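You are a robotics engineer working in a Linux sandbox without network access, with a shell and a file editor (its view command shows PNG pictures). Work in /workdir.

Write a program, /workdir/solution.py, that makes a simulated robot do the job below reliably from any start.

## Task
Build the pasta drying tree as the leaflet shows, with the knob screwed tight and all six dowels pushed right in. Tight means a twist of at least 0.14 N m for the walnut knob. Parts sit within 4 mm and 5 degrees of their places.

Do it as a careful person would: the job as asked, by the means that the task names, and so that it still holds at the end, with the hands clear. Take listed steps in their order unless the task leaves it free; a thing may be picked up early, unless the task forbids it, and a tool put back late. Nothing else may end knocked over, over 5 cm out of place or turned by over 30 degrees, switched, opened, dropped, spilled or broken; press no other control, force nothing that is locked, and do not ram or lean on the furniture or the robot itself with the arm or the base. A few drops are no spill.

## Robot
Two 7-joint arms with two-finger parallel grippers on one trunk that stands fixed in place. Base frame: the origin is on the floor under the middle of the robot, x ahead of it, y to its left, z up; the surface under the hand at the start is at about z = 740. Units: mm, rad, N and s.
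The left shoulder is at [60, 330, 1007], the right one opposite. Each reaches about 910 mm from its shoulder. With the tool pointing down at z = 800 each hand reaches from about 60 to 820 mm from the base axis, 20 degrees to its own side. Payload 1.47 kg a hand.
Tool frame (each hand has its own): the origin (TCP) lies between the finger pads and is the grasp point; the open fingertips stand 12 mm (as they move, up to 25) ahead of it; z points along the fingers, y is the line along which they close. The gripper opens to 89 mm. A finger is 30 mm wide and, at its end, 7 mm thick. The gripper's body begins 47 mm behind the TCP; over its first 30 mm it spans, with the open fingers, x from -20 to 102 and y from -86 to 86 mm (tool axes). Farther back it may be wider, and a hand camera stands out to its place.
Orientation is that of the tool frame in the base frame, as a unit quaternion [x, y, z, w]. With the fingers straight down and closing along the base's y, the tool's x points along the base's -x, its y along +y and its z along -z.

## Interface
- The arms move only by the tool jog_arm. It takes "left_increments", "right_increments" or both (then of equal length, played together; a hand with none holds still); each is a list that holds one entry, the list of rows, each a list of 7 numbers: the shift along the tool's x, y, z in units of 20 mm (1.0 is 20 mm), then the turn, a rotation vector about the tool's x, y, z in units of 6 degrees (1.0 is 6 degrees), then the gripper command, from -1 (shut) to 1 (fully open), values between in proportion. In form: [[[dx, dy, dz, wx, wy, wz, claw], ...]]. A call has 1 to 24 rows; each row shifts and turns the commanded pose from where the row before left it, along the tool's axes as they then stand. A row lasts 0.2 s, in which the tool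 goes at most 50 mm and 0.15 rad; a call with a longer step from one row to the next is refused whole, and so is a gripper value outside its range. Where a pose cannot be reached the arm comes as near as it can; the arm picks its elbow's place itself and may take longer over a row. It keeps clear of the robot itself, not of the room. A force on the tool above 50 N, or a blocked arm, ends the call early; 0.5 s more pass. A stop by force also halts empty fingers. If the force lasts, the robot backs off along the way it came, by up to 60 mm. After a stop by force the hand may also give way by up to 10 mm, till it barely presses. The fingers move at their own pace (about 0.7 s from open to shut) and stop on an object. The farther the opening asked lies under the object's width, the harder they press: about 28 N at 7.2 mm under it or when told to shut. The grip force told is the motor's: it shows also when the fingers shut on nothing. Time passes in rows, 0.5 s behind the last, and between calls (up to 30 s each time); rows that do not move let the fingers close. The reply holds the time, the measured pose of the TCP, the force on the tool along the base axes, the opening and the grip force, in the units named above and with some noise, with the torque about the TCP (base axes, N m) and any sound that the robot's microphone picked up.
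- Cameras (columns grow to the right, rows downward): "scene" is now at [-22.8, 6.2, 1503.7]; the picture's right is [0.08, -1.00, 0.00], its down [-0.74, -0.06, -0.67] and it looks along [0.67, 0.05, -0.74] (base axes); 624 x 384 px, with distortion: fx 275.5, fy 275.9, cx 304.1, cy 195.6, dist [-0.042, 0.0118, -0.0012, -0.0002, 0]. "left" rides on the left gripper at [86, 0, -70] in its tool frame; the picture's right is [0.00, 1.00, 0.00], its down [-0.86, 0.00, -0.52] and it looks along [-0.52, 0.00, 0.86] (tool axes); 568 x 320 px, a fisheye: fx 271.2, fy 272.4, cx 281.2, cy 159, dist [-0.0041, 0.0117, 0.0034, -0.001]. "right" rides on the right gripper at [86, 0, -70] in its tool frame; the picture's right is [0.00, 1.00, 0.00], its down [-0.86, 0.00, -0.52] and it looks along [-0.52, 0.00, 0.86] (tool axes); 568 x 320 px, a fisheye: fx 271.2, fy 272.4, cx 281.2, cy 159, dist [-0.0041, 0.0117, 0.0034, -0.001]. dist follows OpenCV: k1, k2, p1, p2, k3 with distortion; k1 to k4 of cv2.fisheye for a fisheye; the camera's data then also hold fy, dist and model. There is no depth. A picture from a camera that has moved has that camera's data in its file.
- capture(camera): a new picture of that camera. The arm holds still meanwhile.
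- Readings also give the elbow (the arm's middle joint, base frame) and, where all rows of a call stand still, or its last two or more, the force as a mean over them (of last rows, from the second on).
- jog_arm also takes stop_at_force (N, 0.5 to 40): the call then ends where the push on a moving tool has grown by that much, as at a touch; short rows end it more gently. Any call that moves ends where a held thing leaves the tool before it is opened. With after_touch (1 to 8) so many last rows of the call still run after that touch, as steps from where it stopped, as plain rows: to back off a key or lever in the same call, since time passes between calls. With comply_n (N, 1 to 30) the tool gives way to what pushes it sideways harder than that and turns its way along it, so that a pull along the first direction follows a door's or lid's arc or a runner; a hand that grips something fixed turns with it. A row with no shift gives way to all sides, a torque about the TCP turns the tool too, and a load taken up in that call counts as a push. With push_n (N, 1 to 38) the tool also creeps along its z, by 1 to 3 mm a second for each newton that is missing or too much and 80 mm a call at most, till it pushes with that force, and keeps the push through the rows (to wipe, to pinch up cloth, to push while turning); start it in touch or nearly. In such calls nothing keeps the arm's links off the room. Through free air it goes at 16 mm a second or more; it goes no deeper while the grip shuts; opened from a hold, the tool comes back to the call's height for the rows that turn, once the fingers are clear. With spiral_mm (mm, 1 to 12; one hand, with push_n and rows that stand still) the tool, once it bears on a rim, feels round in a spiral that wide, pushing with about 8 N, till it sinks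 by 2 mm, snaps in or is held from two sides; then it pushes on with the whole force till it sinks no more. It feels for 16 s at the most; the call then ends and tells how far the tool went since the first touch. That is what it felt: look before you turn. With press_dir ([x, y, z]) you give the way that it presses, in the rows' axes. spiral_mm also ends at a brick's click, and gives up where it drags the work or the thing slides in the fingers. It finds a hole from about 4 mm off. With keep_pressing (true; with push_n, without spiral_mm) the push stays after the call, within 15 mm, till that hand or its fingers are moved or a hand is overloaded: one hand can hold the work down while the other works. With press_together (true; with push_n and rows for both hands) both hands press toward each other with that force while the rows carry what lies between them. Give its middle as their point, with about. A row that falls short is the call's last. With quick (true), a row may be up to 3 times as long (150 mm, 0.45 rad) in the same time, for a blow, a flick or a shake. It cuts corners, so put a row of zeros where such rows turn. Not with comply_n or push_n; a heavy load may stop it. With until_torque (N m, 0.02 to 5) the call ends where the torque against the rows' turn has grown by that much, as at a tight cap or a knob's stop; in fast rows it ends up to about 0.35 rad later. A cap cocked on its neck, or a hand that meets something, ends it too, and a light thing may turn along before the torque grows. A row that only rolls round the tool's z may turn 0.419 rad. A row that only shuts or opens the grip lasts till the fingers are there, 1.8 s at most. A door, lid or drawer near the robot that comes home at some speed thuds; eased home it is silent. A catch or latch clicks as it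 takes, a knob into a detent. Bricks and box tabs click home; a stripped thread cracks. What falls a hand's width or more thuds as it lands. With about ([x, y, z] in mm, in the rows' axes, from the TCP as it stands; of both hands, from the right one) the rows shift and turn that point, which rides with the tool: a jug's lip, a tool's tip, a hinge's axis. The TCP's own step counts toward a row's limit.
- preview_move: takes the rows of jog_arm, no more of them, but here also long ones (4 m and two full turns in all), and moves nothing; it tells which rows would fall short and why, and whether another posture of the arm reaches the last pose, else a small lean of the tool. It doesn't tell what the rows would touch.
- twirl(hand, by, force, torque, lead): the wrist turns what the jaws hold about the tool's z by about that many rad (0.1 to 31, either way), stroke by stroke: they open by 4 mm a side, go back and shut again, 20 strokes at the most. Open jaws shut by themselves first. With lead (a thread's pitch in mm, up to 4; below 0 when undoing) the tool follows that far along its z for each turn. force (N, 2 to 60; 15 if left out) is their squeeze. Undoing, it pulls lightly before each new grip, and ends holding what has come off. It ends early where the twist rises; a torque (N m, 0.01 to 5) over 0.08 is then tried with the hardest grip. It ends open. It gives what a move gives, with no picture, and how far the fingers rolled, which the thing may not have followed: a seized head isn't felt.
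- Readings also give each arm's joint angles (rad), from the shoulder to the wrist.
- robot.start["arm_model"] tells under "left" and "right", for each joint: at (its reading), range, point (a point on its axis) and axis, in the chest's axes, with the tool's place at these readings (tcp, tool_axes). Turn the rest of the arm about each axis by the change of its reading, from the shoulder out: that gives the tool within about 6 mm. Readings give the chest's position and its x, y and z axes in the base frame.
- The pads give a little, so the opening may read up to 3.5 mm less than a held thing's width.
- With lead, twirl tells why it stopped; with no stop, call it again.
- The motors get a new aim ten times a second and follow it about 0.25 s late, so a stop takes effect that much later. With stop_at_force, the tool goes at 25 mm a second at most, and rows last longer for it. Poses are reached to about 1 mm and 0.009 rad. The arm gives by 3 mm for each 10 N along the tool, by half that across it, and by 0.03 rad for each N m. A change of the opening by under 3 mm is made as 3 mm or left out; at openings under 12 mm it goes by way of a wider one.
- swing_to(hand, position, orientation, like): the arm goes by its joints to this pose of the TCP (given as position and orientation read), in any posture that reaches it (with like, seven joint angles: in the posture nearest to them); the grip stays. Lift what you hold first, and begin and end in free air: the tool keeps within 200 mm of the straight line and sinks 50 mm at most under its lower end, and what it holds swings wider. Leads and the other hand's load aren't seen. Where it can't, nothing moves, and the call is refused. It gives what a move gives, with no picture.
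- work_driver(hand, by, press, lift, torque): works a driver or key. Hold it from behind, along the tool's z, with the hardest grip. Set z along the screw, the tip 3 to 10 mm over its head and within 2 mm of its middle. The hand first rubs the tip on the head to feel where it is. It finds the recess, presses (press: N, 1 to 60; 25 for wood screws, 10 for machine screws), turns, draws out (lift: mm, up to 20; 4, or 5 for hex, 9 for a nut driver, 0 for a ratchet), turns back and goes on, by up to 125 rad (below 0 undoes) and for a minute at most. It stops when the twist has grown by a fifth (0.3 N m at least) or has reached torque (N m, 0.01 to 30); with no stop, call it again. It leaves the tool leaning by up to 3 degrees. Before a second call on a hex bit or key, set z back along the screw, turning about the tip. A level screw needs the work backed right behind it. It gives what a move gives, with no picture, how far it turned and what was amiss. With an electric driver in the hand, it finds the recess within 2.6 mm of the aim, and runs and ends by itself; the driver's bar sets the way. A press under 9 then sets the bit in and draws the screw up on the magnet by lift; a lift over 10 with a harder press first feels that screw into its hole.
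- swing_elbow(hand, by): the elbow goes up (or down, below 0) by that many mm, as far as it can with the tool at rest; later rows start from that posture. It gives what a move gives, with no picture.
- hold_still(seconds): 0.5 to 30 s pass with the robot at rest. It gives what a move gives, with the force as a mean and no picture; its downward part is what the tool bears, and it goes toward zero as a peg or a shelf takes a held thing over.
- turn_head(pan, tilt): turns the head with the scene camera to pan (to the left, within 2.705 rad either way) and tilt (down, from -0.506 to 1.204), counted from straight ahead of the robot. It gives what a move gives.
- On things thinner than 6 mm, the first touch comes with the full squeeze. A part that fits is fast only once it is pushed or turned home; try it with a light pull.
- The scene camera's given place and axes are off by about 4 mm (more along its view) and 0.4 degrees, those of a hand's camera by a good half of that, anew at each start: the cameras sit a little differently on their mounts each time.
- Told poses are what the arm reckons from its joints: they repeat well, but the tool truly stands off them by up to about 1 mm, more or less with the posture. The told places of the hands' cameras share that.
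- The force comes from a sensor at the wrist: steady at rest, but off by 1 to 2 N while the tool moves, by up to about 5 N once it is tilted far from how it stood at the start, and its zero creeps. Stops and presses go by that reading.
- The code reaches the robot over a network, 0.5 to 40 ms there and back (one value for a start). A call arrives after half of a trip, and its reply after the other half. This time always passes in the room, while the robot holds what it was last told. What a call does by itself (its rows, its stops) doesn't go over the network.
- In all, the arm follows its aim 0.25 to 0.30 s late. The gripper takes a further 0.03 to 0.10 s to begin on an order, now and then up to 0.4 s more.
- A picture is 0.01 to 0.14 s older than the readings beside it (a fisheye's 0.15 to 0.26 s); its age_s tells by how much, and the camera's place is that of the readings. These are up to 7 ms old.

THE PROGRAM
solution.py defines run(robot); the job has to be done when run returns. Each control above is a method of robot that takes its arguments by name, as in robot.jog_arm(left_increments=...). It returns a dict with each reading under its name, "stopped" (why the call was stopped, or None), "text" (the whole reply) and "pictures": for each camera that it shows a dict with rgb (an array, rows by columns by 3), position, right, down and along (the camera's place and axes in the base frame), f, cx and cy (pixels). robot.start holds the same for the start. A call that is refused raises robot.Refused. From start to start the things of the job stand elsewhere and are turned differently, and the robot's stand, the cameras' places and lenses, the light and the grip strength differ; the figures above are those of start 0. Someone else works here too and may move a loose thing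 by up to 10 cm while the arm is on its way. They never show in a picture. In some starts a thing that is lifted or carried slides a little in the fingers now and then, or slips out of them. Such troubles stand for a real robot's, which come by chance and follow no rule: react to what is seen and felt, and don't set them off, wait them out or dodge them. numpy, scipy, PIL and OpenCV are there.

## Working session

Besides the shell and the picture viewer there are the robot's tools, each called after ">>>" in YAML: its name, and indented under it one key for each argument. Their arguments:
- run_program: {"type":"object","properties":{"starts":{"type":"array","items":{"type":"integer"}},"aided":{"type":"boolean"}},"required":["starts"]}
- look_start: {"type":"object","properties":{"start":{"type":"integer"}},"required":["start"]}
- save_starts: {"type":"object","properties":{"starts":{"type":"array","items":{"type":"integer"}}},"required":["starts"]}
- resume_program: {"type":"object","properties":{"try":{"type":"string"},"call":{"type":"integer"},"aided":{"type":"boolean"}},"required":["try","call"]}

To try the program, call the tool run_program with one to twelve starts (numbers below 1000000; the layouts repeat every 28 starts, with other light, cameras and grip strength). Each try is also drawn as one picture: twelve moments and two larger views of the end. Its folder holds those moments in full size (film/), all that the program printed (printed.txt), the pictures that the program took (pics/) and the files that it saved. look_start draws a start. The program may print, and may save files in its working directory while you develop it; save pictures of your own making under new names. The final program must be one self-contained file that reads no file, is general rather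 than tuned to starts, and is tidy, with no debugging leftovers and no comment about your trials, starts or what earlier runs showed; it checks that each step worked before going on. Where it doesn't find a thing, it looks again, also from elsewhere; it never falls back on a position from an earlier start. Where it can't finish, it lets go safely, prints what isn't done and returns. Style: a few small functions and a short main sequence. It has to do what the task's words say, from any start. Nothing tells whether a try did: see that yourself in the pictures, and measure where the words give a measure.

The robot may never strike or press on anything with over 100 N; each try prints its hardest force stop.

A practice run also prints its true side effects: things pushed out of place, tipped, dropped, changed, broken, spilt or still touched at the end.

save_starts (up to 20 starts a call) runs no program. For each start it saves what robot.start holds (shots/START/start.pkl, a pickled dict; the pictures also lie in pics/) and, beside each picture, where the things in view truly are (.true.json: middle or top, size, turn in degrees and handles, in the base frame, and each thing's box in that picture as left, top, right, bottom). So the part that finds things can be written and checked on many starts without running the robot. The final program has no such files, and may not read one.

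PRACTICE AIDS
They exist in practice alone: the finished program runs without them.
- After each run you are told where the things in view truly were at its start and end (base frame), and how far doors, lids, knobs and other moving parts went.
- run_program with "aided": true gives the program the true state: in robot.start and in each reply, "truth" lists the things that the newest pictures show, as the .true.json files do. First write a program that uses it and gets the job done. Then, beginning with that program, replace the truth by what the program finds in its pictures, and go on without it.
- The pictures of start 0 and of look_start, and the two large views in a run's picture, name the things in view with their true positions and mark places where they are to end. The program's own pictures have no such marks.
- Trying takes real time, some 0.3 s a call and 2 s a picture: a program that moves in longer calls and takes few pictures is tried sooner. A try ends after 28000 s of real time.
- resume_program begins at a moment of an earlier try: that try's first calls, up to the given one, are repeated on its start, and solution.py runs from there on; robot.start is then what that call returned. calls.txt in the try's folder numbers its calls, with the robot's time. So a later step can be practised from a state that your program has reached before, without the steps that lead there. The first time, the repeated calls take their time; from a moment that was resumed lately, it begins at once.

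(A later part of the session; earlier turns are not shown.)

```bash
cd /workdir; n=$(grep "SEAT felt 22.3" runs/027_start140/log.txt | awk '{print $1}'); awk -v a=$((n-62)) -v b=$((n+22)) '$1>=a && $1<=b' runs/027_start140/log.txt | grep -v "swing_to\|jog_arm . go_both\|hold_still\|FIT.*hub" | sed -e 's/dowel \[[0-9]*, [-0-9]*, 7[45][0-9]\] [^;]*; //g' -e 's/foot.*hub \[/hub [/' | cut -c1-230
```

```text
624    truth left hub [584, -181, 1052] 178/0; dowel [525, -278, 1062] 178/96; dowel [639, -281, 1062] -123/96; dowel [698, -185, 1061] -65/96; dowel [643, -84, 1063] 114/83; dowel [499, -13, 1082] 124/80; knob [584, -181, 1088] 2
624    FIT 905 dowel check_load<start_dowel<fit_dowel share 0.67 mid [ 497.8  -16.2 1077.8] moved [ 0.5 -0.3 -1.5] [ 0.  -0.3 -0. ]
624    FIT 906 dowel check_load<start_dowel<fit_dowel share 0.93 mid [ 497.2  -15.1 1079. ] moved [-0.3 -0.2 -0.1] [-0.1 -0.1 -0. ]
625 t1053/8.0 jog_arm l go<start_dowel<fit_dowel {'stop_at_force': 5} [ 499.2  -19.9 1100.1] F [ 0.   0.5 -0.4] M [-0.12, -0.02, -0.03] w 9.9  
626    truth left hub [584, -181, 1052] 178/0; dowel [525, -278, 1062] 178/96; dowel [639, -281, 1062] -123/96; dowel [698, -185, 1061] -65/96; dowel [643, -84, 1063] 114/83; dowel [512, -39, 1076] 124/81; knob [584, -181, 1088] 2
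627    truth right hub [584, -181, 1052] 178/0; dowel [525, -278, 1062] 178/96; dowel [639, -281, 1062] -123/96; dowel [698, -185, 1061] -65/96; dowel [643, -84, 1063] 114/83; dowel [512, -39, 1076] 124/81; knob [584, -181, 1088] 
627    FIT 909 dowel check_load<start_dowel<fit_dowel share 0.78 mid [ 511.2  -40.2 1074.7] moved [-0.8 -1.   1.1] [-0.8  0.5 -0. ]
627    FIT 910 dowel check_load<start_dowel<fit_dowel share 0.94 mid [ 511.6  -40.  1075.4] moved [-1.7 -1.6  1.2] [-0.5  0.2 -0. ]
628 t1055/6.1 jog_arm l go<start_dowel<fit_dowel {'stop_at_force': 5} [ 504.7  -32.5 1096.3] F [ 0.   0.3 -0.2] M [-0.09, 0.0, -0.02] w 9.9  
629    truth left hub [584, -181, 1052] 178/0; dowel [525, -278, 1062] 178/96; dowel [639, -281, 1062] -123/96; dowel [698, -185, 1061] -65/96; dowel [643, -84, 1063] 114/83; dowel [518, -52, 1072] 124/81; knob [584, -181, 1088] 2
630    truth right hub [584, -181, 1052] 178/0; dowel [525, -278, 1062] 178/96; dowel [639, -281, 1062] -123/96; dowel [698, -185, 1061] -65/96; dowel [643, -84, 1063] 114/83; dowel [518, -52, 1073] 124/81; knob [584, -181, 1088] 
630    FIT 913 dowel check_load<start_dowel<fit_dowel share 0.71 mid [ 517.1  -51.9 1071.8] moved [-0.3 -0.4  0.6] [ 0.2 -0.2 -0. ]
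630    FIT 914 dowel check_load<start_dowel<fit_dowel share 0.80 mid [ 517.1  -51.9 1071.9] moved [-0.4 -0.5  0.6] [ 0.2 -0.2 -0. ]
631 t1056/4.5 jog_arm l go<start_dowel<fit_dowel {'stop_at_force': 4} [ 505.6  -37.1 1095.5] F [ 0.   0.3 -0.4] M [-0.1, -0.02, -0.01] w 9.9  
632 t1058/3.7 jog_arm l go<start_dowel<fit_dowel {'stop_at_force': 4} [ 505.5  -36.9 1095.4] F [ 0.   0.3 -0.4] M [-0.1, -0.02, -0.01] w 9.9  
633 t1059/4.9 jog_arm l go<start_dowel<fit_dowel {'stop_at_force': 4} [ 510.7  -45.3 1093. ] F [ 0.1  0.3 -0.3] M [-0.07, -0.01, 0.01] w 9.9  
633 ## SEAT started 6.8
633 ## SEAT 0.0 0.0 [0. 0. 0.] [0. 0. 0.] 79.9
634 ## SEAT 1.3 5.2 [-0.5 -0.2 -0.1] [ 0.2 -0.3  0. ] 79.9
635 ## SEAT 1.8 11.3 [-0.4 -0.2 -0.1] [-0.5 -0.8  0. ] 79.9
636 ## SEAT 2.4 17.0 [ 0.  -0.   0.1] [ 0.2 -0.8  0.1] 79.9
637 ## SEAT 5.9 17.2 [ 0.1  0.1 -0.2] [-1.1  0.7 -0.1] 79.9
638 ## SEAT 9.5 16.7 [ 0.5  0.3 -0.2] [-1.5  2.1  0. ] 79.9
639 ## SEAT 12.6 17.6 [ 0.3  0.2 -0.2] [-1.4  2.6  0.1] 79.9
640 ## SEAT 16.2 17.5 [ 0.4  0.3 -0.2] [-1.5  2.8 -0.1] 79.9
641 ## SEAT 20.1 17.4 [ 0.3  0.2 -0.1] [-1.6  3.  -0.1] 79.9
642 ## SEAT 23.2 17.1 [ 0.7  0.4 -0.3] [-1.8  3.6  0.1] 79.9
642 ## SEAT 23.2 17.1 [ 0.7  0.4 -0.3] [-1.8  3.6  0.1] 79.9
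643 ## SEAT 21.9 1.3 [ 1.9  1.1 -0.5] [-1.4  4.6  0.3] 79.9
645 t1072/6.9 jog_arm l grip<let_go<start_dowel<fit_dowel  [ 520.3  -69.2 1089.4] F [ 0.1  0.3 -0.3] M [-0.12, 0.0, -0.03] w 31.6  
646 t1074/6.3 jog_arm l go<let_go<start_dowel<fit_dowel  [ 499.7  -33.5 1172.3] F [-0.1  0.3 -0.3] M [-0.11, -0.02, -0.02] w 31.6  
647 t1076/6.1 jog_arm r grip<release_hub<fit_dowel  [ 584.8 -178.5 1075.7] F [ 0.4 -0.7  0.1] M [0.11, 0.07, 0.01] w 88.7  
648 t1078/2.2 jog_arm r go<release_hub<fit_dowel  [ 584.7 -179.1 1128.4] F [ 0.1 -0.2  0.2] M [0.04, 0.03, 0.02] w 88.7  
652    truth right hub [585, -181, 1052] 179/0; dowel [527, -279, 1062] 179/96; dowel [641, -280, 1062] -122/96; dowel [698, -183, 1061] -63/96; dowel [641, -83, 1063] 116/83; dowel [519, -69, 1070] 128/80; knob [585, -181, 1088] 
653 t1086/4.1 jog_arm r go<hold_hub<fit_dowel {'stop_at_force': 6} [ 584.9 -182.5 1085.9] F [ 0.2 -0.4  0.5] M [0.07, 0.05, 0.03] w 88.7  
654 t1087/1.2 jog_arm r go<hold_hub<fit_dowel {'stop_at_force': 6} [ 584.6 -181.6 1084.7] F [ 0.3 -0.6  0.4] M [0.1, 0.05, 0.02] w 88.7  
655 t1088/1.3 jog_arm r go<hold_hub<fit_dowel {'stop_at_force': 6} [ 584.3 -182.5 1075.5] F [ 0.2 -0.4  0.1] M [0.06, 0.05, 0.02] w 88.7  
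656 t1090/3.8 jog_arm r grip<hold_hub<fit_dowel  [ 584.5 -182.4 1075.8] F [ 0.1 -0.3  0.6] M [0.02, 0.05, 0.01] w 79.9  
657 t1092/4.2 jog_arm l grip<open<see_dowel<push_home<fit_dowel  [ 499.4  -32.9 1172.3] F [-0.2  0.3 -0.2] M [-0.1, -0.03, 0.0] w 88.7  
660    truth left hub [585, -182, 1052] 179/0; dowel [528, -280, 1062] 178/96; dowel [641, -280, 1061] -123/96; dowel [698, -183, 1061] -63/96; dowel [642, -84, 1063] 116/83; dowel [519, -70, 1070] 128/80; knob [585, -182, 1088] 3
660    FIT 965 dowel see_dowel<push_home<fit_dowel share 0.10 mid [ 526.7  -82.3 1065. ] moved [0.  0.1 1.5] [-1.9  0.   0. ]
660    FIT 966 dowel see_dowel<push_home<fit_dowel share 0.41 mid [ 520.7  -72.2 1065.6] moved [-0.   0.1  5.2] [-2.  -0.2  0. ]
660    FIT 967 dowel see_dowel<push_home<fit_dowel share 0.96 mid [ 517.7  -67.3 1063.4] moved [-0.   0.1  2.6] [-2.  -0.4 -0. ]
660 ## SEAT seen 7.3 [-2.   3.6 -0.1] 0.96
661 t1096/5.3 jog_arm l grip<push_home<fit_dowel  [ 501.6  -33.  1186.9] F [-0.1  0.2 -0.2] M [-0.08, -0.02, 0.0] w 0.0  
667 t1104/5.5 jog_arm l go<push_home<fit_dowel {'stop_at_force': 3} [ 451.5   44.  1076.1] F [-0.4  0.2 -0.2] M [-0.13, -0.01, 0.08] w 0.0  
667 ## SEAT 0.0 0.0 [0. 0. 0.] [0. 0. 0.] 79.9
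668 ## SEAT 3.1 0.2 [ 0.1  0.1 -0.2] [-2.   2.9 -0.1] 79.9
669 ## SEAT 6.5 0.9 [-0.1 -0.  -0.1] [-1.5  1.9 -0.1] 79.9
670 ## SEAT 7.9 4.5 [0.2 0.1 0.2] [-1.2  1.  -0.2] 79.9
671 ## SEAT 9.3 9.7 [0.6 0.3 0.3] [-0.1 -0.3 -0.1] 79.9
672 ## SEAT 10.1 14.8 [0.4 0.2 0.3] [-0.4 -0.9  0. ] 79.9
673 ## SEAT 11.2 22.6 [ 0.2 -0.   1. ] [ 0.5 -1.2  0.1] 79.9
674 ## SEAT 13.4 24.9 [0.4 0.1 1. ] [-1.2 -0.2  0.1] 79.9
675 ## SEAT 17.4 25.2 [0.4 0.1 1. ] [-1.2  1.4  0. ] 79.9
676 ## SEAT 19.1 26.7 [0.5 0.2 1.1] [-1.7  1.5 -0.2] 79.9
677 ## SEAT 21.0 30.5 [0.6 0.2 1. ] [-0.3  0.4  0.1] 79.9
678 ## SEAT 22.8 33.2 [0.8 0.4 0.8] [-1.1  0.2  0. ] 79.9
679 ## SEAT 23.9 36.4 [1.  0.5 0.3] [-0.3 -0.3  0.1] 79.9
679 ## SEAT 23.9 36.4 [1.  0.5 0.3] [-0.3 -0.3  0.1] 79.9
680 ## SEAT 21.4 21.2 [ 1.6  1.1 -0.8] [0.5 2.7 0.1] 79.9
681 ## SEAT 19.9 4.4 [ 1.4  0.9 -0.7] [0.3 3.7 0.3] 79.9
682 ## SEAT 20.2 0.2 [ 0.1  0.1 -0.2] [-0.4  2.6  0.3] 79.9
684 t1122/5.6 jog_arm l go<push_home<fit_dowel  [ 439.7   62.6 1078.7] F [-0.3  0.1 -0.4] M [-0.16, -0.03, 0.07] w 0.0  
684 ## SEAT felt 22.3
685 t1123/3.7 jog_arm r grip<release_hub<fit_dowel  [ 584.3 -180.6 1076.4] F [ 0.1 -0.7  0.4] M [0.09, 0.01, 0.02] w 88.7  
686 t1125/2.1 jog_arm r go<release_hub<fit_dowel  [ 584.2 -180.6 1126.2] F [ 0.3 -0.6  0.4] M [0.09, 0.05, 0.02] w 88.7  
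686 == STEP 9 fit_dowel cpu62 pic85 5
689    truth right hub [585, -181, 1052] 179/0; dowel [527, -279, 1062] 179/96; dowel [641, -280, 1062] -122/96; dowel [698, -183, 1062] -62/96; dowel [641, -83, 1063] 116/83; dowel [526, -81, 1067] 129/81; knob [585, -181, 1088] 
690 t1131/4.7 jog_arm r go<hold_hub<turn_tree<fit_dowel {'stop_at_force': 6} [ 584.6 -181.3 1085.4] F [ 0.3 -0.2  0.4] M [0.04, 0.04, 0.02] w 88.7  
691 t1133/1.7 jog_arm r go<hold_hub<turn_tree<fit_dowel {'stop_at_force': 6} [ 583.6 -182.4 1075.2] F [ 0.2 -0.5  0.3] M [0.08, 0.03, 0.02] w 88.7  
692 t1134/3.6 jog_arm r grip<hold_hub<turn_tree<fit_dowel  [ 584.  -182.3 1075.4] F [ 0.1 -0.6  2.7] M [0.09, -0.02, 0.02] w 79.9  
693 t1139/18.2 jog_arm r go<turn_tree<fit_dowel  [ 583.7 -182.2 1074.7] F [-0.8 -1.3  0.8] M [-0.21, 0.3, 0.99] w 81.9  
694 t1140/4.1 jog_arm r turn_tree<fit_dowel  [ 583.1 -182.8 1074.8] F [ 0.  -0.6  0.7] M [-0.19, 0.25, 0.15] w 81.9  
695 t1142/3.2 jog_arm r grip<release_hub<turn_tree<fit_dowel  [ 584.1 -181.9 1074.8] F [ 0.  -0.1  0.3] M [0.02, 0.01, 0.03] w 88.7  
696 t1143/1.8 jog_arm r go<release_hub<turn_tree<fit_dowel  [ 583.6 -181.9 1125.2] F [ 0.3 -0.3  0.4] M [0.05, 0.06, 0.01] w 88.7  
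701    truth right hub [583, -182, 1052] 122/0; dowel [470, -186, 1062] 121/96; dowel [530, -282, 1061] 180/96; dowel [643, -278, 1062] -120/96; dowel [696, -177, 1063] 58/83; dowel [637, -78, 1065] 72/81; knob [583, -182, 1088] -
702 t1154/4.7 jog_arm r go<hold_hub<fit_dowel {'stop_at_force': 6} [ 583.5 -182.5 1084.9] F [ 0.  -0.5  0.6] M [0.07, 0.01, 0.02] w 88.7  
703 t1155/1.3 jog_arm r go<hold_hub<fit_dowel {'stop_at_force': 6} [ 582.7 -183.1 1084.8] F [ 0.3 -0.3  0.3] M [0.05, 0.05, 0.02] w 88.7  
704 t1156/1.5 jog_arm r go<hold_hub<fit_dowel {'stop_at_force': 6} [ 583.  -182.9 1075.2] F [ 0.1 -0.6  0.3] M [0.1, 0.02, 0.02] w 88.7  
705 t1158/3.4 jog_arm r grip<hold_hub<fit_dowel  [ 582.9 -182.7 1075.4] F [ 0.1 -0.3  2.9] M [0.01, 0.0, 0.02] w 79.9  
706 t1160/4.9 jog_arm l grip<open<pick_up<take<fit_dowel  [ 439.7   62.5 1078.6] F [-0.4  0.1 -0.2] M [-0.15, -0.01, 0.08] w 88.7  
```

```bash
cd /workdir; ls; wc -l src/*.py; cat mk.sh; cat src/10_base.py src/20_vision.py
```

```text
__pycache__
dev
mk.sh
pics
runs
shots
solution.py
src
start0
  133 src/10_base.py
  254 src/20_vision.py
  257 src/30_motion.py
  154 src/40_bench.py
  184 src/50_handling.py
  307 src/60_steps.py
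 1289 total
#!/bin/sh
# ./mk.sh | ./mk.sh final | ./mk.sh RUN STEP
cd /workdir; cat src/*.py $X > solution.py
if [ "$1" != final ]; then
python - "$@" >> solution.py <<'PY'
import sys,pickle
if len(sys.argv)>2:
    i,n,state=pickle.load(open(f'runs/{sys.argv[1]}/states.pkl','rb'))[int(sys.argv[2])]
    st=pickle.load(open(f"shots/{int(sys.argv[1].split('start')[1])%28}/start.pkl",'rb'))
    st={k:st[k] for k in('arm_model','chest position')}
    print('\n_RESUME='+repr((i,n,state,pickle.dumps(st)))); print('resume at call',n,file=sys.stderr)
else: print('\n_RESUME=None')
PY
cat dev/debug.py >> solution.py; fi
python -m py_compile solution.py; wc -l solution.py
"""Builds the pasta drying tree: post into foot, hub, knob, then six dowels.

Poses are 4 x 4 matrices in the base frame; lengths are in mm, angles in degrees unless they are
joint angles. A part's own z is its axis, and its own x is the normal of one of its flats.
"""
import copy
from contextlib import suppress
from itertools import product

import cv2
import numpy as np
from scipy.spatial.transform import Rotation

X, Y, Z = np.eye(3)
TABLE = 740.0
FOOT_RADIUS, SOCKET_TOP, SOCKET_DEPTH = 85.0, 64.0, 40.0
POST_SHOULDER, POST_TENON, POST_LENGTH, POST_CORNERS = 270.0, 304.0, 316.0, 30.0
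HUB_FLAT, HUB_HEIGHT, KNOB_HEIGHT = 40.0, 36.0, 36.0
HOLE_HEIGHT, HOLE_SLOPE, HOLE_DEPTH = 20.0, 8.0, 26.0
DOWEL_LENGTH, DOWEL_RADIUS, REST_HEIGHT = 200.0, 5.0, 17.0
LENGTHS = {"foot": SOCKET_TOP, "disc": SOCKET_TOP, "post": POST_LENGTH, "hub": HUB_HEIGHT, "knob": KNOB_HEIGHT,
           "dowel": DOWEL_LENGTH, "rest": REST_HEIGHT}
OPEN, ARM_GIVE, KNOB_TORQUE = 89.0, 0.42, 0.22


class Trouble(Exception):
    """A step did not work out."""


# ---------------------------------------------------------------- geometry

def unit(v):
    return np.asarray(v, float) / np.linalg.norm(v)


def pose(at=(0, 0, 0), turn=(0, 0, 0)):
    """A pose from a place and a rotation vector in degrees."""
    T = np.eye(4)
    T[:3, :3], T[:3, 3] = Rotation.from_rotvec(turn, degrees=True).as_matrix(), at
    return T


def frame(at, z, x):
    """The pose at a place with this z axis and its x axis as near to x as may be."""
    z = unit(z)
    y = unit(np.cross(z, x))
    T = pose(at)
    T[:3, :3] = np.column_stack([np.cross(y, z), y, z])
    return T


def inv(T):
    return np.linalg.inv(T)


def carry(T, points):
    return np.asarray(points, float) @ T[:3, :3].T + T[:3, 3]


def moved(T, by):
    """The pose shifted along the base axes."""
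    return pose(by) @ T


def turn_of(T):
    return Rotation.from_matrix(T[:3, :3]).as_rotvec(degrees=True)


def heading(v):
    return np.degrees(np.arctan2(v[1], v[0]))


def level(angle):
    return np.array([np.cos(np.radians(angle)), np.sin(np.radians(angle)), 0])


def wrap(angle, period=360):
    return (angle + period / 2) % period - period / 2


def apart(a, b):
    """Distance over the table between two places."""
    return np.hypot(a[0] - b[0], a[1] - b[1])


def leaning(at, towards, tilt):
    """Tool pose with the fingers tilted from straight down to a heading, the camera on top."""
    return pose(at, towards * Z) @ pose(turn=180 * X) @ pose(turn=tilt * Y)


# ---------------------------------------------------------------- shapes of the parts

def ring(sides, radius, z=0.0):
    """Corners of a regular polygon whose flats lie at this radius."""
    a = (np.arange(sides) + 0.5) * 2 * np.pi / sides
    return np.column_stack([np.cos(a), np.sin(a), 0 * a]) * radius / np.cos(np.pi / sides) + z * Z


def solid(sides, *profile):
    return np.vstack([ring(sides, radius, z) for radius, z in profile])


def hole_mouth(face):
    """Pose of a dowel hole in the hub's frame; its z points out along the dowel."""
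    return pose(turn=60 * face * Z) @ pose((HUB_FLAT, 0, HOLE_HEIGHT), (90 - HOLE_SLOPE) * Y)


# Each part: convex solids, the colour channel that sets it off, and rims of dark holes.
DISC = solid(240, (83, 0), (84.7, 3), (84.7, 20), (84, 22.6), (82.5, 24.8), (79.5, 26))
SHAPES = {
    "foot": ([DISC], "blue", [ring(6, 13.1, SOCKET_TOP)]),
    "disc": ([DISC], "blue", []),
    "post": ([solid(6, (11, 0), (13, 2), (13, POST_SHOULDER)),
              solid(6, (9, POST_SHOULDER), (9, POST_TENON - 2), (7, POST_TENON))], "warm", []),
    "hub": ([solid(6, (39, 0), (HUB_FLAT, 1), (HUB_FLAT, 35), (39, HUB_HEIGHT))], "warm",
            [ring(6, 9.1, HUB_HEIGHT)]
            + [carry(hole_mouth(k) @ pose(turn=HOLE_SLOPE * Y), ring(16, 5.0)) for k in range(6)]),
    "knob": ([solid(32, (12.7, 0), (12.7, 4), (10, 8.6)),
              solid(32, (10, 8.6), (16.6, 16.5), (16.6, 27.6), (15.1, 30.6), (3, 36.2))], "warm", []),
    "dowel": ([solid(24, (3.5, 0), (5, 1.5), (5, DOWEL_LENGTH - 1.5), (3.5, DOWEL_LENGTH))],
              "blue", []),
}


def kind_of(name):
    return name.split()[0]


def fingertip(width):
    """How far the fingertips stand ahead of the TCP at an opening."""
    return np.interp(width, (0, 15, 30, 45, 60, 75, OPEN), (23.3, 23.5, 23, 21.5, 19, 15.3, 10.3))


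# ---------------------------------------------------------------- seeing

HAND_CAMERA = frame((86, 0, -70), (-0.517, 0, 0.856), Y)
CHANNELS = {"light": (0.33, 0.34, 0.33), "blue": (0, 0.2, 0.8), "warm": (2.2, -2, -0.2)}


class View:
    """A picture together with the pose of the camera that took it."""

    def __init__(self, picture, camera=None):
        self.lens = picture
        self.rgb = cv2.GaussianBlur(picture["rgb"].astype(np.float32), (0, 0), 0.6)
        self.camera = camera if camera is not None else frame(
            picture["position"], picture["along"], picture["right"])
        self.clear = np.zeros(self.rgb.shape[:2], np.uint8)
        self.clear[3:-3, 3:-3] = 1

    def project(self, points):
        x, y, z = np.moveaxis(carry(inv(self.camera), points), -1, 0)
        k = self.lens["dist"]
        if self.lens["model"] == "fisheye":
            r = np.hypot(x, y) + 1e-9
            a = np.minimum(np.arctan2(r, z), 1.6)
            scale = a * np.polyval([k[3], k[2], k[1], k[0], 1], a * a) / r
            u, v = x * scale, y * scale
        else:
            x, y = x / np.maximum(z, 1), y / np.maximum(z, 1)
            r2 = np.minimum(x * x + y * y, 3)
            scale = np.polyval([k[4], k[1], k[0], 1], r2)
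            u = x * scale + 2 * k[2] * x * y + k[3] * (r2 + 2 * x * x)
            v = y * scale + 2 * k[3] * x * y + k[2] * (r2 + 2 * y * y)
        return np.stack([u * self.lens["f"] + self.lens["cx"],
                         v * self.lens["fy"] + self.lens["cy"]], -1)

    def hide(self, corners):
        """Marks the pixels behind a convex body as hidden."""
        halfway = (corners[:, None] + corners).reshape(-1, 3) / 2
        hull = cv2.convexHull(self.project(halfway).round().astype(np.int32))
        cv2.fillConvexPoly(self.clear, hull, 0)
        cv2.polylines(self.clear, [hull], True, 0, 5)

    def edges(self, points, along, bright, channel, reach):
        """Looks across model edges for a step in colour, up to reach pixels off.

        Gives where each was found, its normal, and which are in view and which were found."""
        at = self.project(points)
        t = self.project(points + 0.1 * along) - at
        t /= np.linalg.norm(t, axis=1, keepdims=True) + 1e-12
        n = t[:, ::-1] * (1, -1)
        n *= np.sign(((self.project(points + 0.1 * bright) - at) * n).sum(1, keepdims=True))
        s = np.arange(-reach - 1, reach + 1.01, 0.25)
        line = at[:, None] + s[:, None] * n[:, None]
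        colours = sum(sample(self.rgb, line + k * t[:, None]) for k in (-1, 0, 1)) / 3
        steps, s = colours[:, 6:] - colours[:, :-6], s[3:-3]
        if channel == "any":
            rise = np.linalg.norm(steps, axis=2)
        else:
            rise = steps @ np.array(CHANNELS[channel])
        i = np.clip((rise * (1 - 0.5 * (s / reach) ** 2)).argmax(1), 2, len(s) - 3)
        a, b, c = (rise[np.arange(len(i)), i + k] for k in (-2, 0, 2))
        off = s[i] + 0.25 * np.clip((a - c) / np.minimum(a - 2 * b + c, -1e-6), -2, 2)
        found = at + off[:, None] * n
        in_view = sample(self.clear, at[None], cv2.INTER_NEAREST)[0] > 0
        in_view &= sample(self.clear, found[None], cv2.INTER_NEAREST)[0] > 0
        return found, n, in_view, in_view & (b > 6) & (np.abs(off) < reach - 0.3)


def sample(image, pixels, how=cv2.INTER_CUBIC):
    pixels = np.clip(pixels, -100, 2000).astype(np.float32)
    return cv2.remap(image, pixels[..., 0], pixels[..., 1], how)


def along_edges(corners, inside, spacing):
    """Points spread round a closed outline, with its direction and the way to its inside."""
    sides = np.roll(corners, -1, 0) - corners
    lengths = np.linalg.norm(sides, axis=1)
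    ends = np.cumsum(lengths)
    s = np.arange(spacing / 2, ends[-1], spacing)
    i = np.searchsorted(ends, s)
    points = corners[i] + sides[i] * (1 - (ends[i] - s) / lengths[i])[:, None]
    return points, sides[i] / lengths[i, None], (inside - points) / 10


def outline(name, eye, channel=None):
    """The edges of a part as seen from an eye given in the part's frame."""
    solids, usual, rims = SHAPES[name]
    centre = np.vstack(solids).mean(0)
    spacing = np.clip(np.linalg.norm(centre - eye) / 90, 1.5, 4)
    axis = np.clip(eye[2], solids[0][:, 2].min(), solids[-1][:, 2].max()) * Z
    sight = inv(frame(eye, axis - eye, (0.31, 0.42, 0.85)))

    def flat(points):
        p = carry(sight, points)
        return (1000 * p[:, :2] / np.maximum(p[:, 2:], 1e-3)).astype(np.float32)

    hulls = [cv2.convexHull(flat(s), returnPoints=False)[:, 0] for s in solids]
    for corners, hull in zip(solids, hulls):
        edge = along_edges(corners[hull], corners.mean(0), spacing)
        free = np.ones(len(edge[0]), bool)
        for other, cover in zip(solids, hulls):
            if other is not corners:
                cover = flat(other[cover])
                free &= [cv2.pointPolygonTest(cover, (float(u), float(v)), True) < -2
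                         for u, v in flat(edge[0])]
        if free.any():
            yield [part[free] for part in edge], channel or usual
    for rim in rims:
        facing = unit(np.cross(rim[1] - rim[0], rim[2] - rim[1])) @ unit(eye - rim[0])
        if facing > 0.3:
            points, along, inward = along_edges(rim, rim.mean(0), spacing * 0.6)
            yield (points, along, -inward), "light"


def fit(edges_from, T, views, about, leeway, reaches):
    """Moves a model from the pose T until its edges lie on those in the views.

    leeway is how far it may shift and turn along the axes of the pose about; reaches are the search
    widths in pixels, round by round. Gives the pose and the share of its visible edges that were
    met, counted along its worst axis."""
    x, leeway, rest = np.zeros(6), np.array(leeway, float), inv(about) @ T
    model = lambda x: about @ pose(x[:3], x[3:]) @ rest
    for reach in reaches:
        now, seen, good = model(x), [], []
        for view in views:
            for (points, along, bright), channel in edges_from(carry(inv(now), view.camera[:3, 3])):
                found, normal, visible, sharp = view.edges(
                    carry(now, points), along @ now[:3, :3].T, bright @ now[:3, :3].T, channel, reach)
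                seen.append((view, points[visible], found[visible], normal[visible]))
                good.extend(sharp[visible])
        if sum(good) < 12:
            return T, 0.0

        def misses(now):
            return np.concatenate([((view.project(carry(now, points)) - found) * normal).sum(1)
                                   for view, points, found, normal in seen])

        miss = misses(now)
        slope = np.column_stack([(misses(model(x + d)) - miss) / 0.01 for d in 0.01 * np.eye(6)])
        step = np.zeros(6)
        for spread in max(reach, 3) * np.array([1, 0.5, 0.3, 0.2, 0.2, 0.2]):
            weight = np.array(good) / (1 + ((miss + slope @ step) / spread) ** 2) ** 2 / (1 + spread ** 2)
            step = -np.linalg.solve(slope.T * weight @ slope + np.diag(leeway ** -2),
                                    slope.T * weight @ miss + x / leeway ** 2)
        x = x + step
    miss = misses(model(x))
    nudges = [pose(0.1 * X), pose(0.1 * Y), pose(0.1 * Z), pose(turn=0.2 * Z)]
    pulls = np.column_stack([misses(model(x) @ nudge) - miss for nudge in nudges]) ** 2 + 1e-7
    return model(x), (np.array(good) / (1 + miss ** 4) @ pulls / pulls.sum(0)).min()


def fit_part(name, T, views, about, leeway, channel=None):
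    return fit(lambda eye: outline(kind_of(name), eye, channel), T, views, about, leeway, (12, 8, 5, 3, 3, 2, 2, 2))


def finger_edges(width):
    """The outline of the open finger pads as the hand's own camera sees it."""
    tip, y = fingertip(width), width / 2
    lines = [((15.5, y + 2.7, tip), (15.5, y + 5.2, tip), Z, 6),
             ((15.5, y + 7, tip - 1.5), (15.5, y + 7, tip - 13), Y, 8),
             ((12, y - 1.04, tip - 0.5), (-12, y - 0.76, tip - 0.5), -Y, 12),
             ((-15, y, tip - 4), (-15, y, tip - 30), -Y, 12)]
    rows = [np.array([p, unit(np.subtract(b, a)), out]) * (1, side, 1)
            for side in (1, -1) for a, b, out, n in lines for p in np.linspace(a, b, n)]
    return [(np.swapaxes(rows, 0, 1), "light")]


def band(a, low, high):
    return (a >= low) & (a <= high)


def bar(u, v, length, low, high):
    return (np.abs(u) < length / 2) & band(np.abs(v), low, high)


# For each thing: the height of its map, its size, its possible headings and its patches of colour.
PATTERNS = {
    "foot": (26, 110, [0], lambda u, v: {"white": band(np.hypot(u, v), 58, 78), "not white": np.hypot(u, v) < 24,
                                         "not pale": band(np.hypot(u, v), 92, 104)}),
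    "hub": (22, 76, [0], lambda u, v: {"beech": band(np.hypot(u, v), 16, 36),
                                       "paint": band(np.hypot(u, v), 58, 72)}),
    "knob": (20, 40, [0], lambda u, v: {"walnut": np.hypot(u, v) < 13, "paint": band(np.hypot(u, v), 27, 38)}),
    "post": (15, 170, range(0, 180, 3), lambda u, v: {
        "beech": bar(u, v, 300, 0, 9), "paint": bar(u, v, 340, 22, 34)}),
    "dowel": (10, 120, range(0, 180, 2), lambda u, v: {
        "pale": bar(u, v, 200, 0, 3), "not pale": bar(u, v, 240, 0, 14) & ~bar(u, v, 210, 0, 9)}),
    "rest": (17, 170, range(0, 180, 2), lambda u, v: {
        "pale": bar(u, v, 200, 0, 110) & (np.abs(v % 40 - 20) < 3),
        "not pale": bar(u, v, 240, 0, 125) & ((np.abs(v % 40 - 20) > 12) | (np.abs(u) > 105))}),
    "leaflet": (0, 230, range(-30, 31, 2), lambda u, v: {
        "pale": bar(v, u - 20, 410, 0, 20), "paint": bar(v, u + 15, 410, 0, 15)}),
}


class Plan:
    """A view redrawn as a map of one level over the table, sorted into kinds of surface."""

    CELL = 2.5
    GRID = np.stack(np.meshgrid(np.arange(250, 1100, CELL), np.arange(-760, 760, CELL), [TABLE],
                                indexing="ij"), -1)[:, :, 0]

    def __init__(self, view, height):
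        pixels = view.project(self.GRID + height * Z)
        rgb = np.log(np.maximum(sample(view.rgb, pixels, cv2.INTER_LINEAR), 4))
        self.seen = (sample(view.clear, pixels, cv2.INTER_NEAREST) > 0) & (rgb.max(2) > np.log(12))
        tint = rgb[..., ::2] - rgb[..., 1:2]
        middle = tint[self.seen & band(self.GRID[..., 0], 450, 850) & (np.abs(self.GRID[..., 1]) < 600)]
        if len(middle) < 500:
            raise Trouble("the table is not in view")
        green = np.median(middle[middle[:, 0] <= np.percentile(middle[:, 0], 30)], 0)
        red, blue = np.moveaxis(tint - green, 2, 0)
        bare = (self.seen & (np.abs(red) < 0.1) & (np.abs(blue) < 0.12)).astype(np.float32)
        nearby = lambda a: cv2.blur(a, (71, 71))
        usual = np.median(rgb[bare > 0, 1])
        light = rgb[..., 1] - (nearby(bare * rgb[..., 1]) + 0.01 * usual) / (nearby(bare) + 0.01)
        pale = (light + blue > 0.15) & (red > 0.06)
        beech = (red - blue > 0.55) & (red > 0.25) & (light > -0.45)
        self.kinds = {
            "paint": (bare > 0) | ((red < 0.28) & (blue < -0.03) & (np.abs(light - 0.1) < 0.25)),
            "beech": beech, "walnut": (red > 0.3) & (light < -0.25),
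            "pale": pale, "not pale": ~pale, "white": pale & ~beech, "not white": beech | ~pale}

    def table_top(self):
        """The pose of the table's top, and its half length and width."""
        paint = cv2.morphologyEx((self.kinds["paint"] & self.seen).astype(np.uint8), cv2.MORPH_OPEN, np.ones((5, 5)))
        _, labels, sizes, _ = cv2.connectedComponentsWithStats(paint)
        cells = self.GRID[labels == 1 + sizes[1:, -1].argmax(), :2].astype(np.float32)
        centre, size, angle = cv2.minAreaRect(cells)
        return pose((*centre, TABLE), angle * Z), np.divide(size, 2)

    def share(self, kind, patch):
        """For each cell, the share of a patch round it that shows this kind of surface."""
        shown = np.where(self.seen, self.kinds[kind], 0.4).astype(np.float32)
        return cv2.filter2D(shown, -1, (patch / patch.sum()).astype(np.float32), borderType=cv2.BORDER_CONSTANT)


def sightings(kind, view, count=1):
    """The best matches of a thing's pattern in a view, as score, place and heading."""
    height, size, headings, patches = PATTERNS[kind]
    plan = Plan(view, height)
    half = size // plan.CELL
    x, y = np.mgrid[-half:half + 1, -half:half + 1] * plan.CELL
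    best, turned = np.zeros((2, *plan.seen.shape))
    for angle in headings:
        c, s, _ = level(angle)
        score = np.prod([plan.share(*patch) for patch in patches(c * x + s * y, c * y - s * x).items()], 0)
        turned[score > best] = angle
        best = np.maximum(best, score)
    found = []
    for _ in range(count):
        cell = np.unravel_index(best.argmax(), best.shape)
        found.append((best[cell], plan.GRID[cell], turned[cell]))
        u, v, _ = np.moveaxis(carry(inv(pose(plan.GRID[cell], turned[cell] * Z)), plan.GRID), -1, 0)
        best[bar(u, v, 2 * size, 0, size if len(headings) == 1 else 15)] = 0
    return found
```

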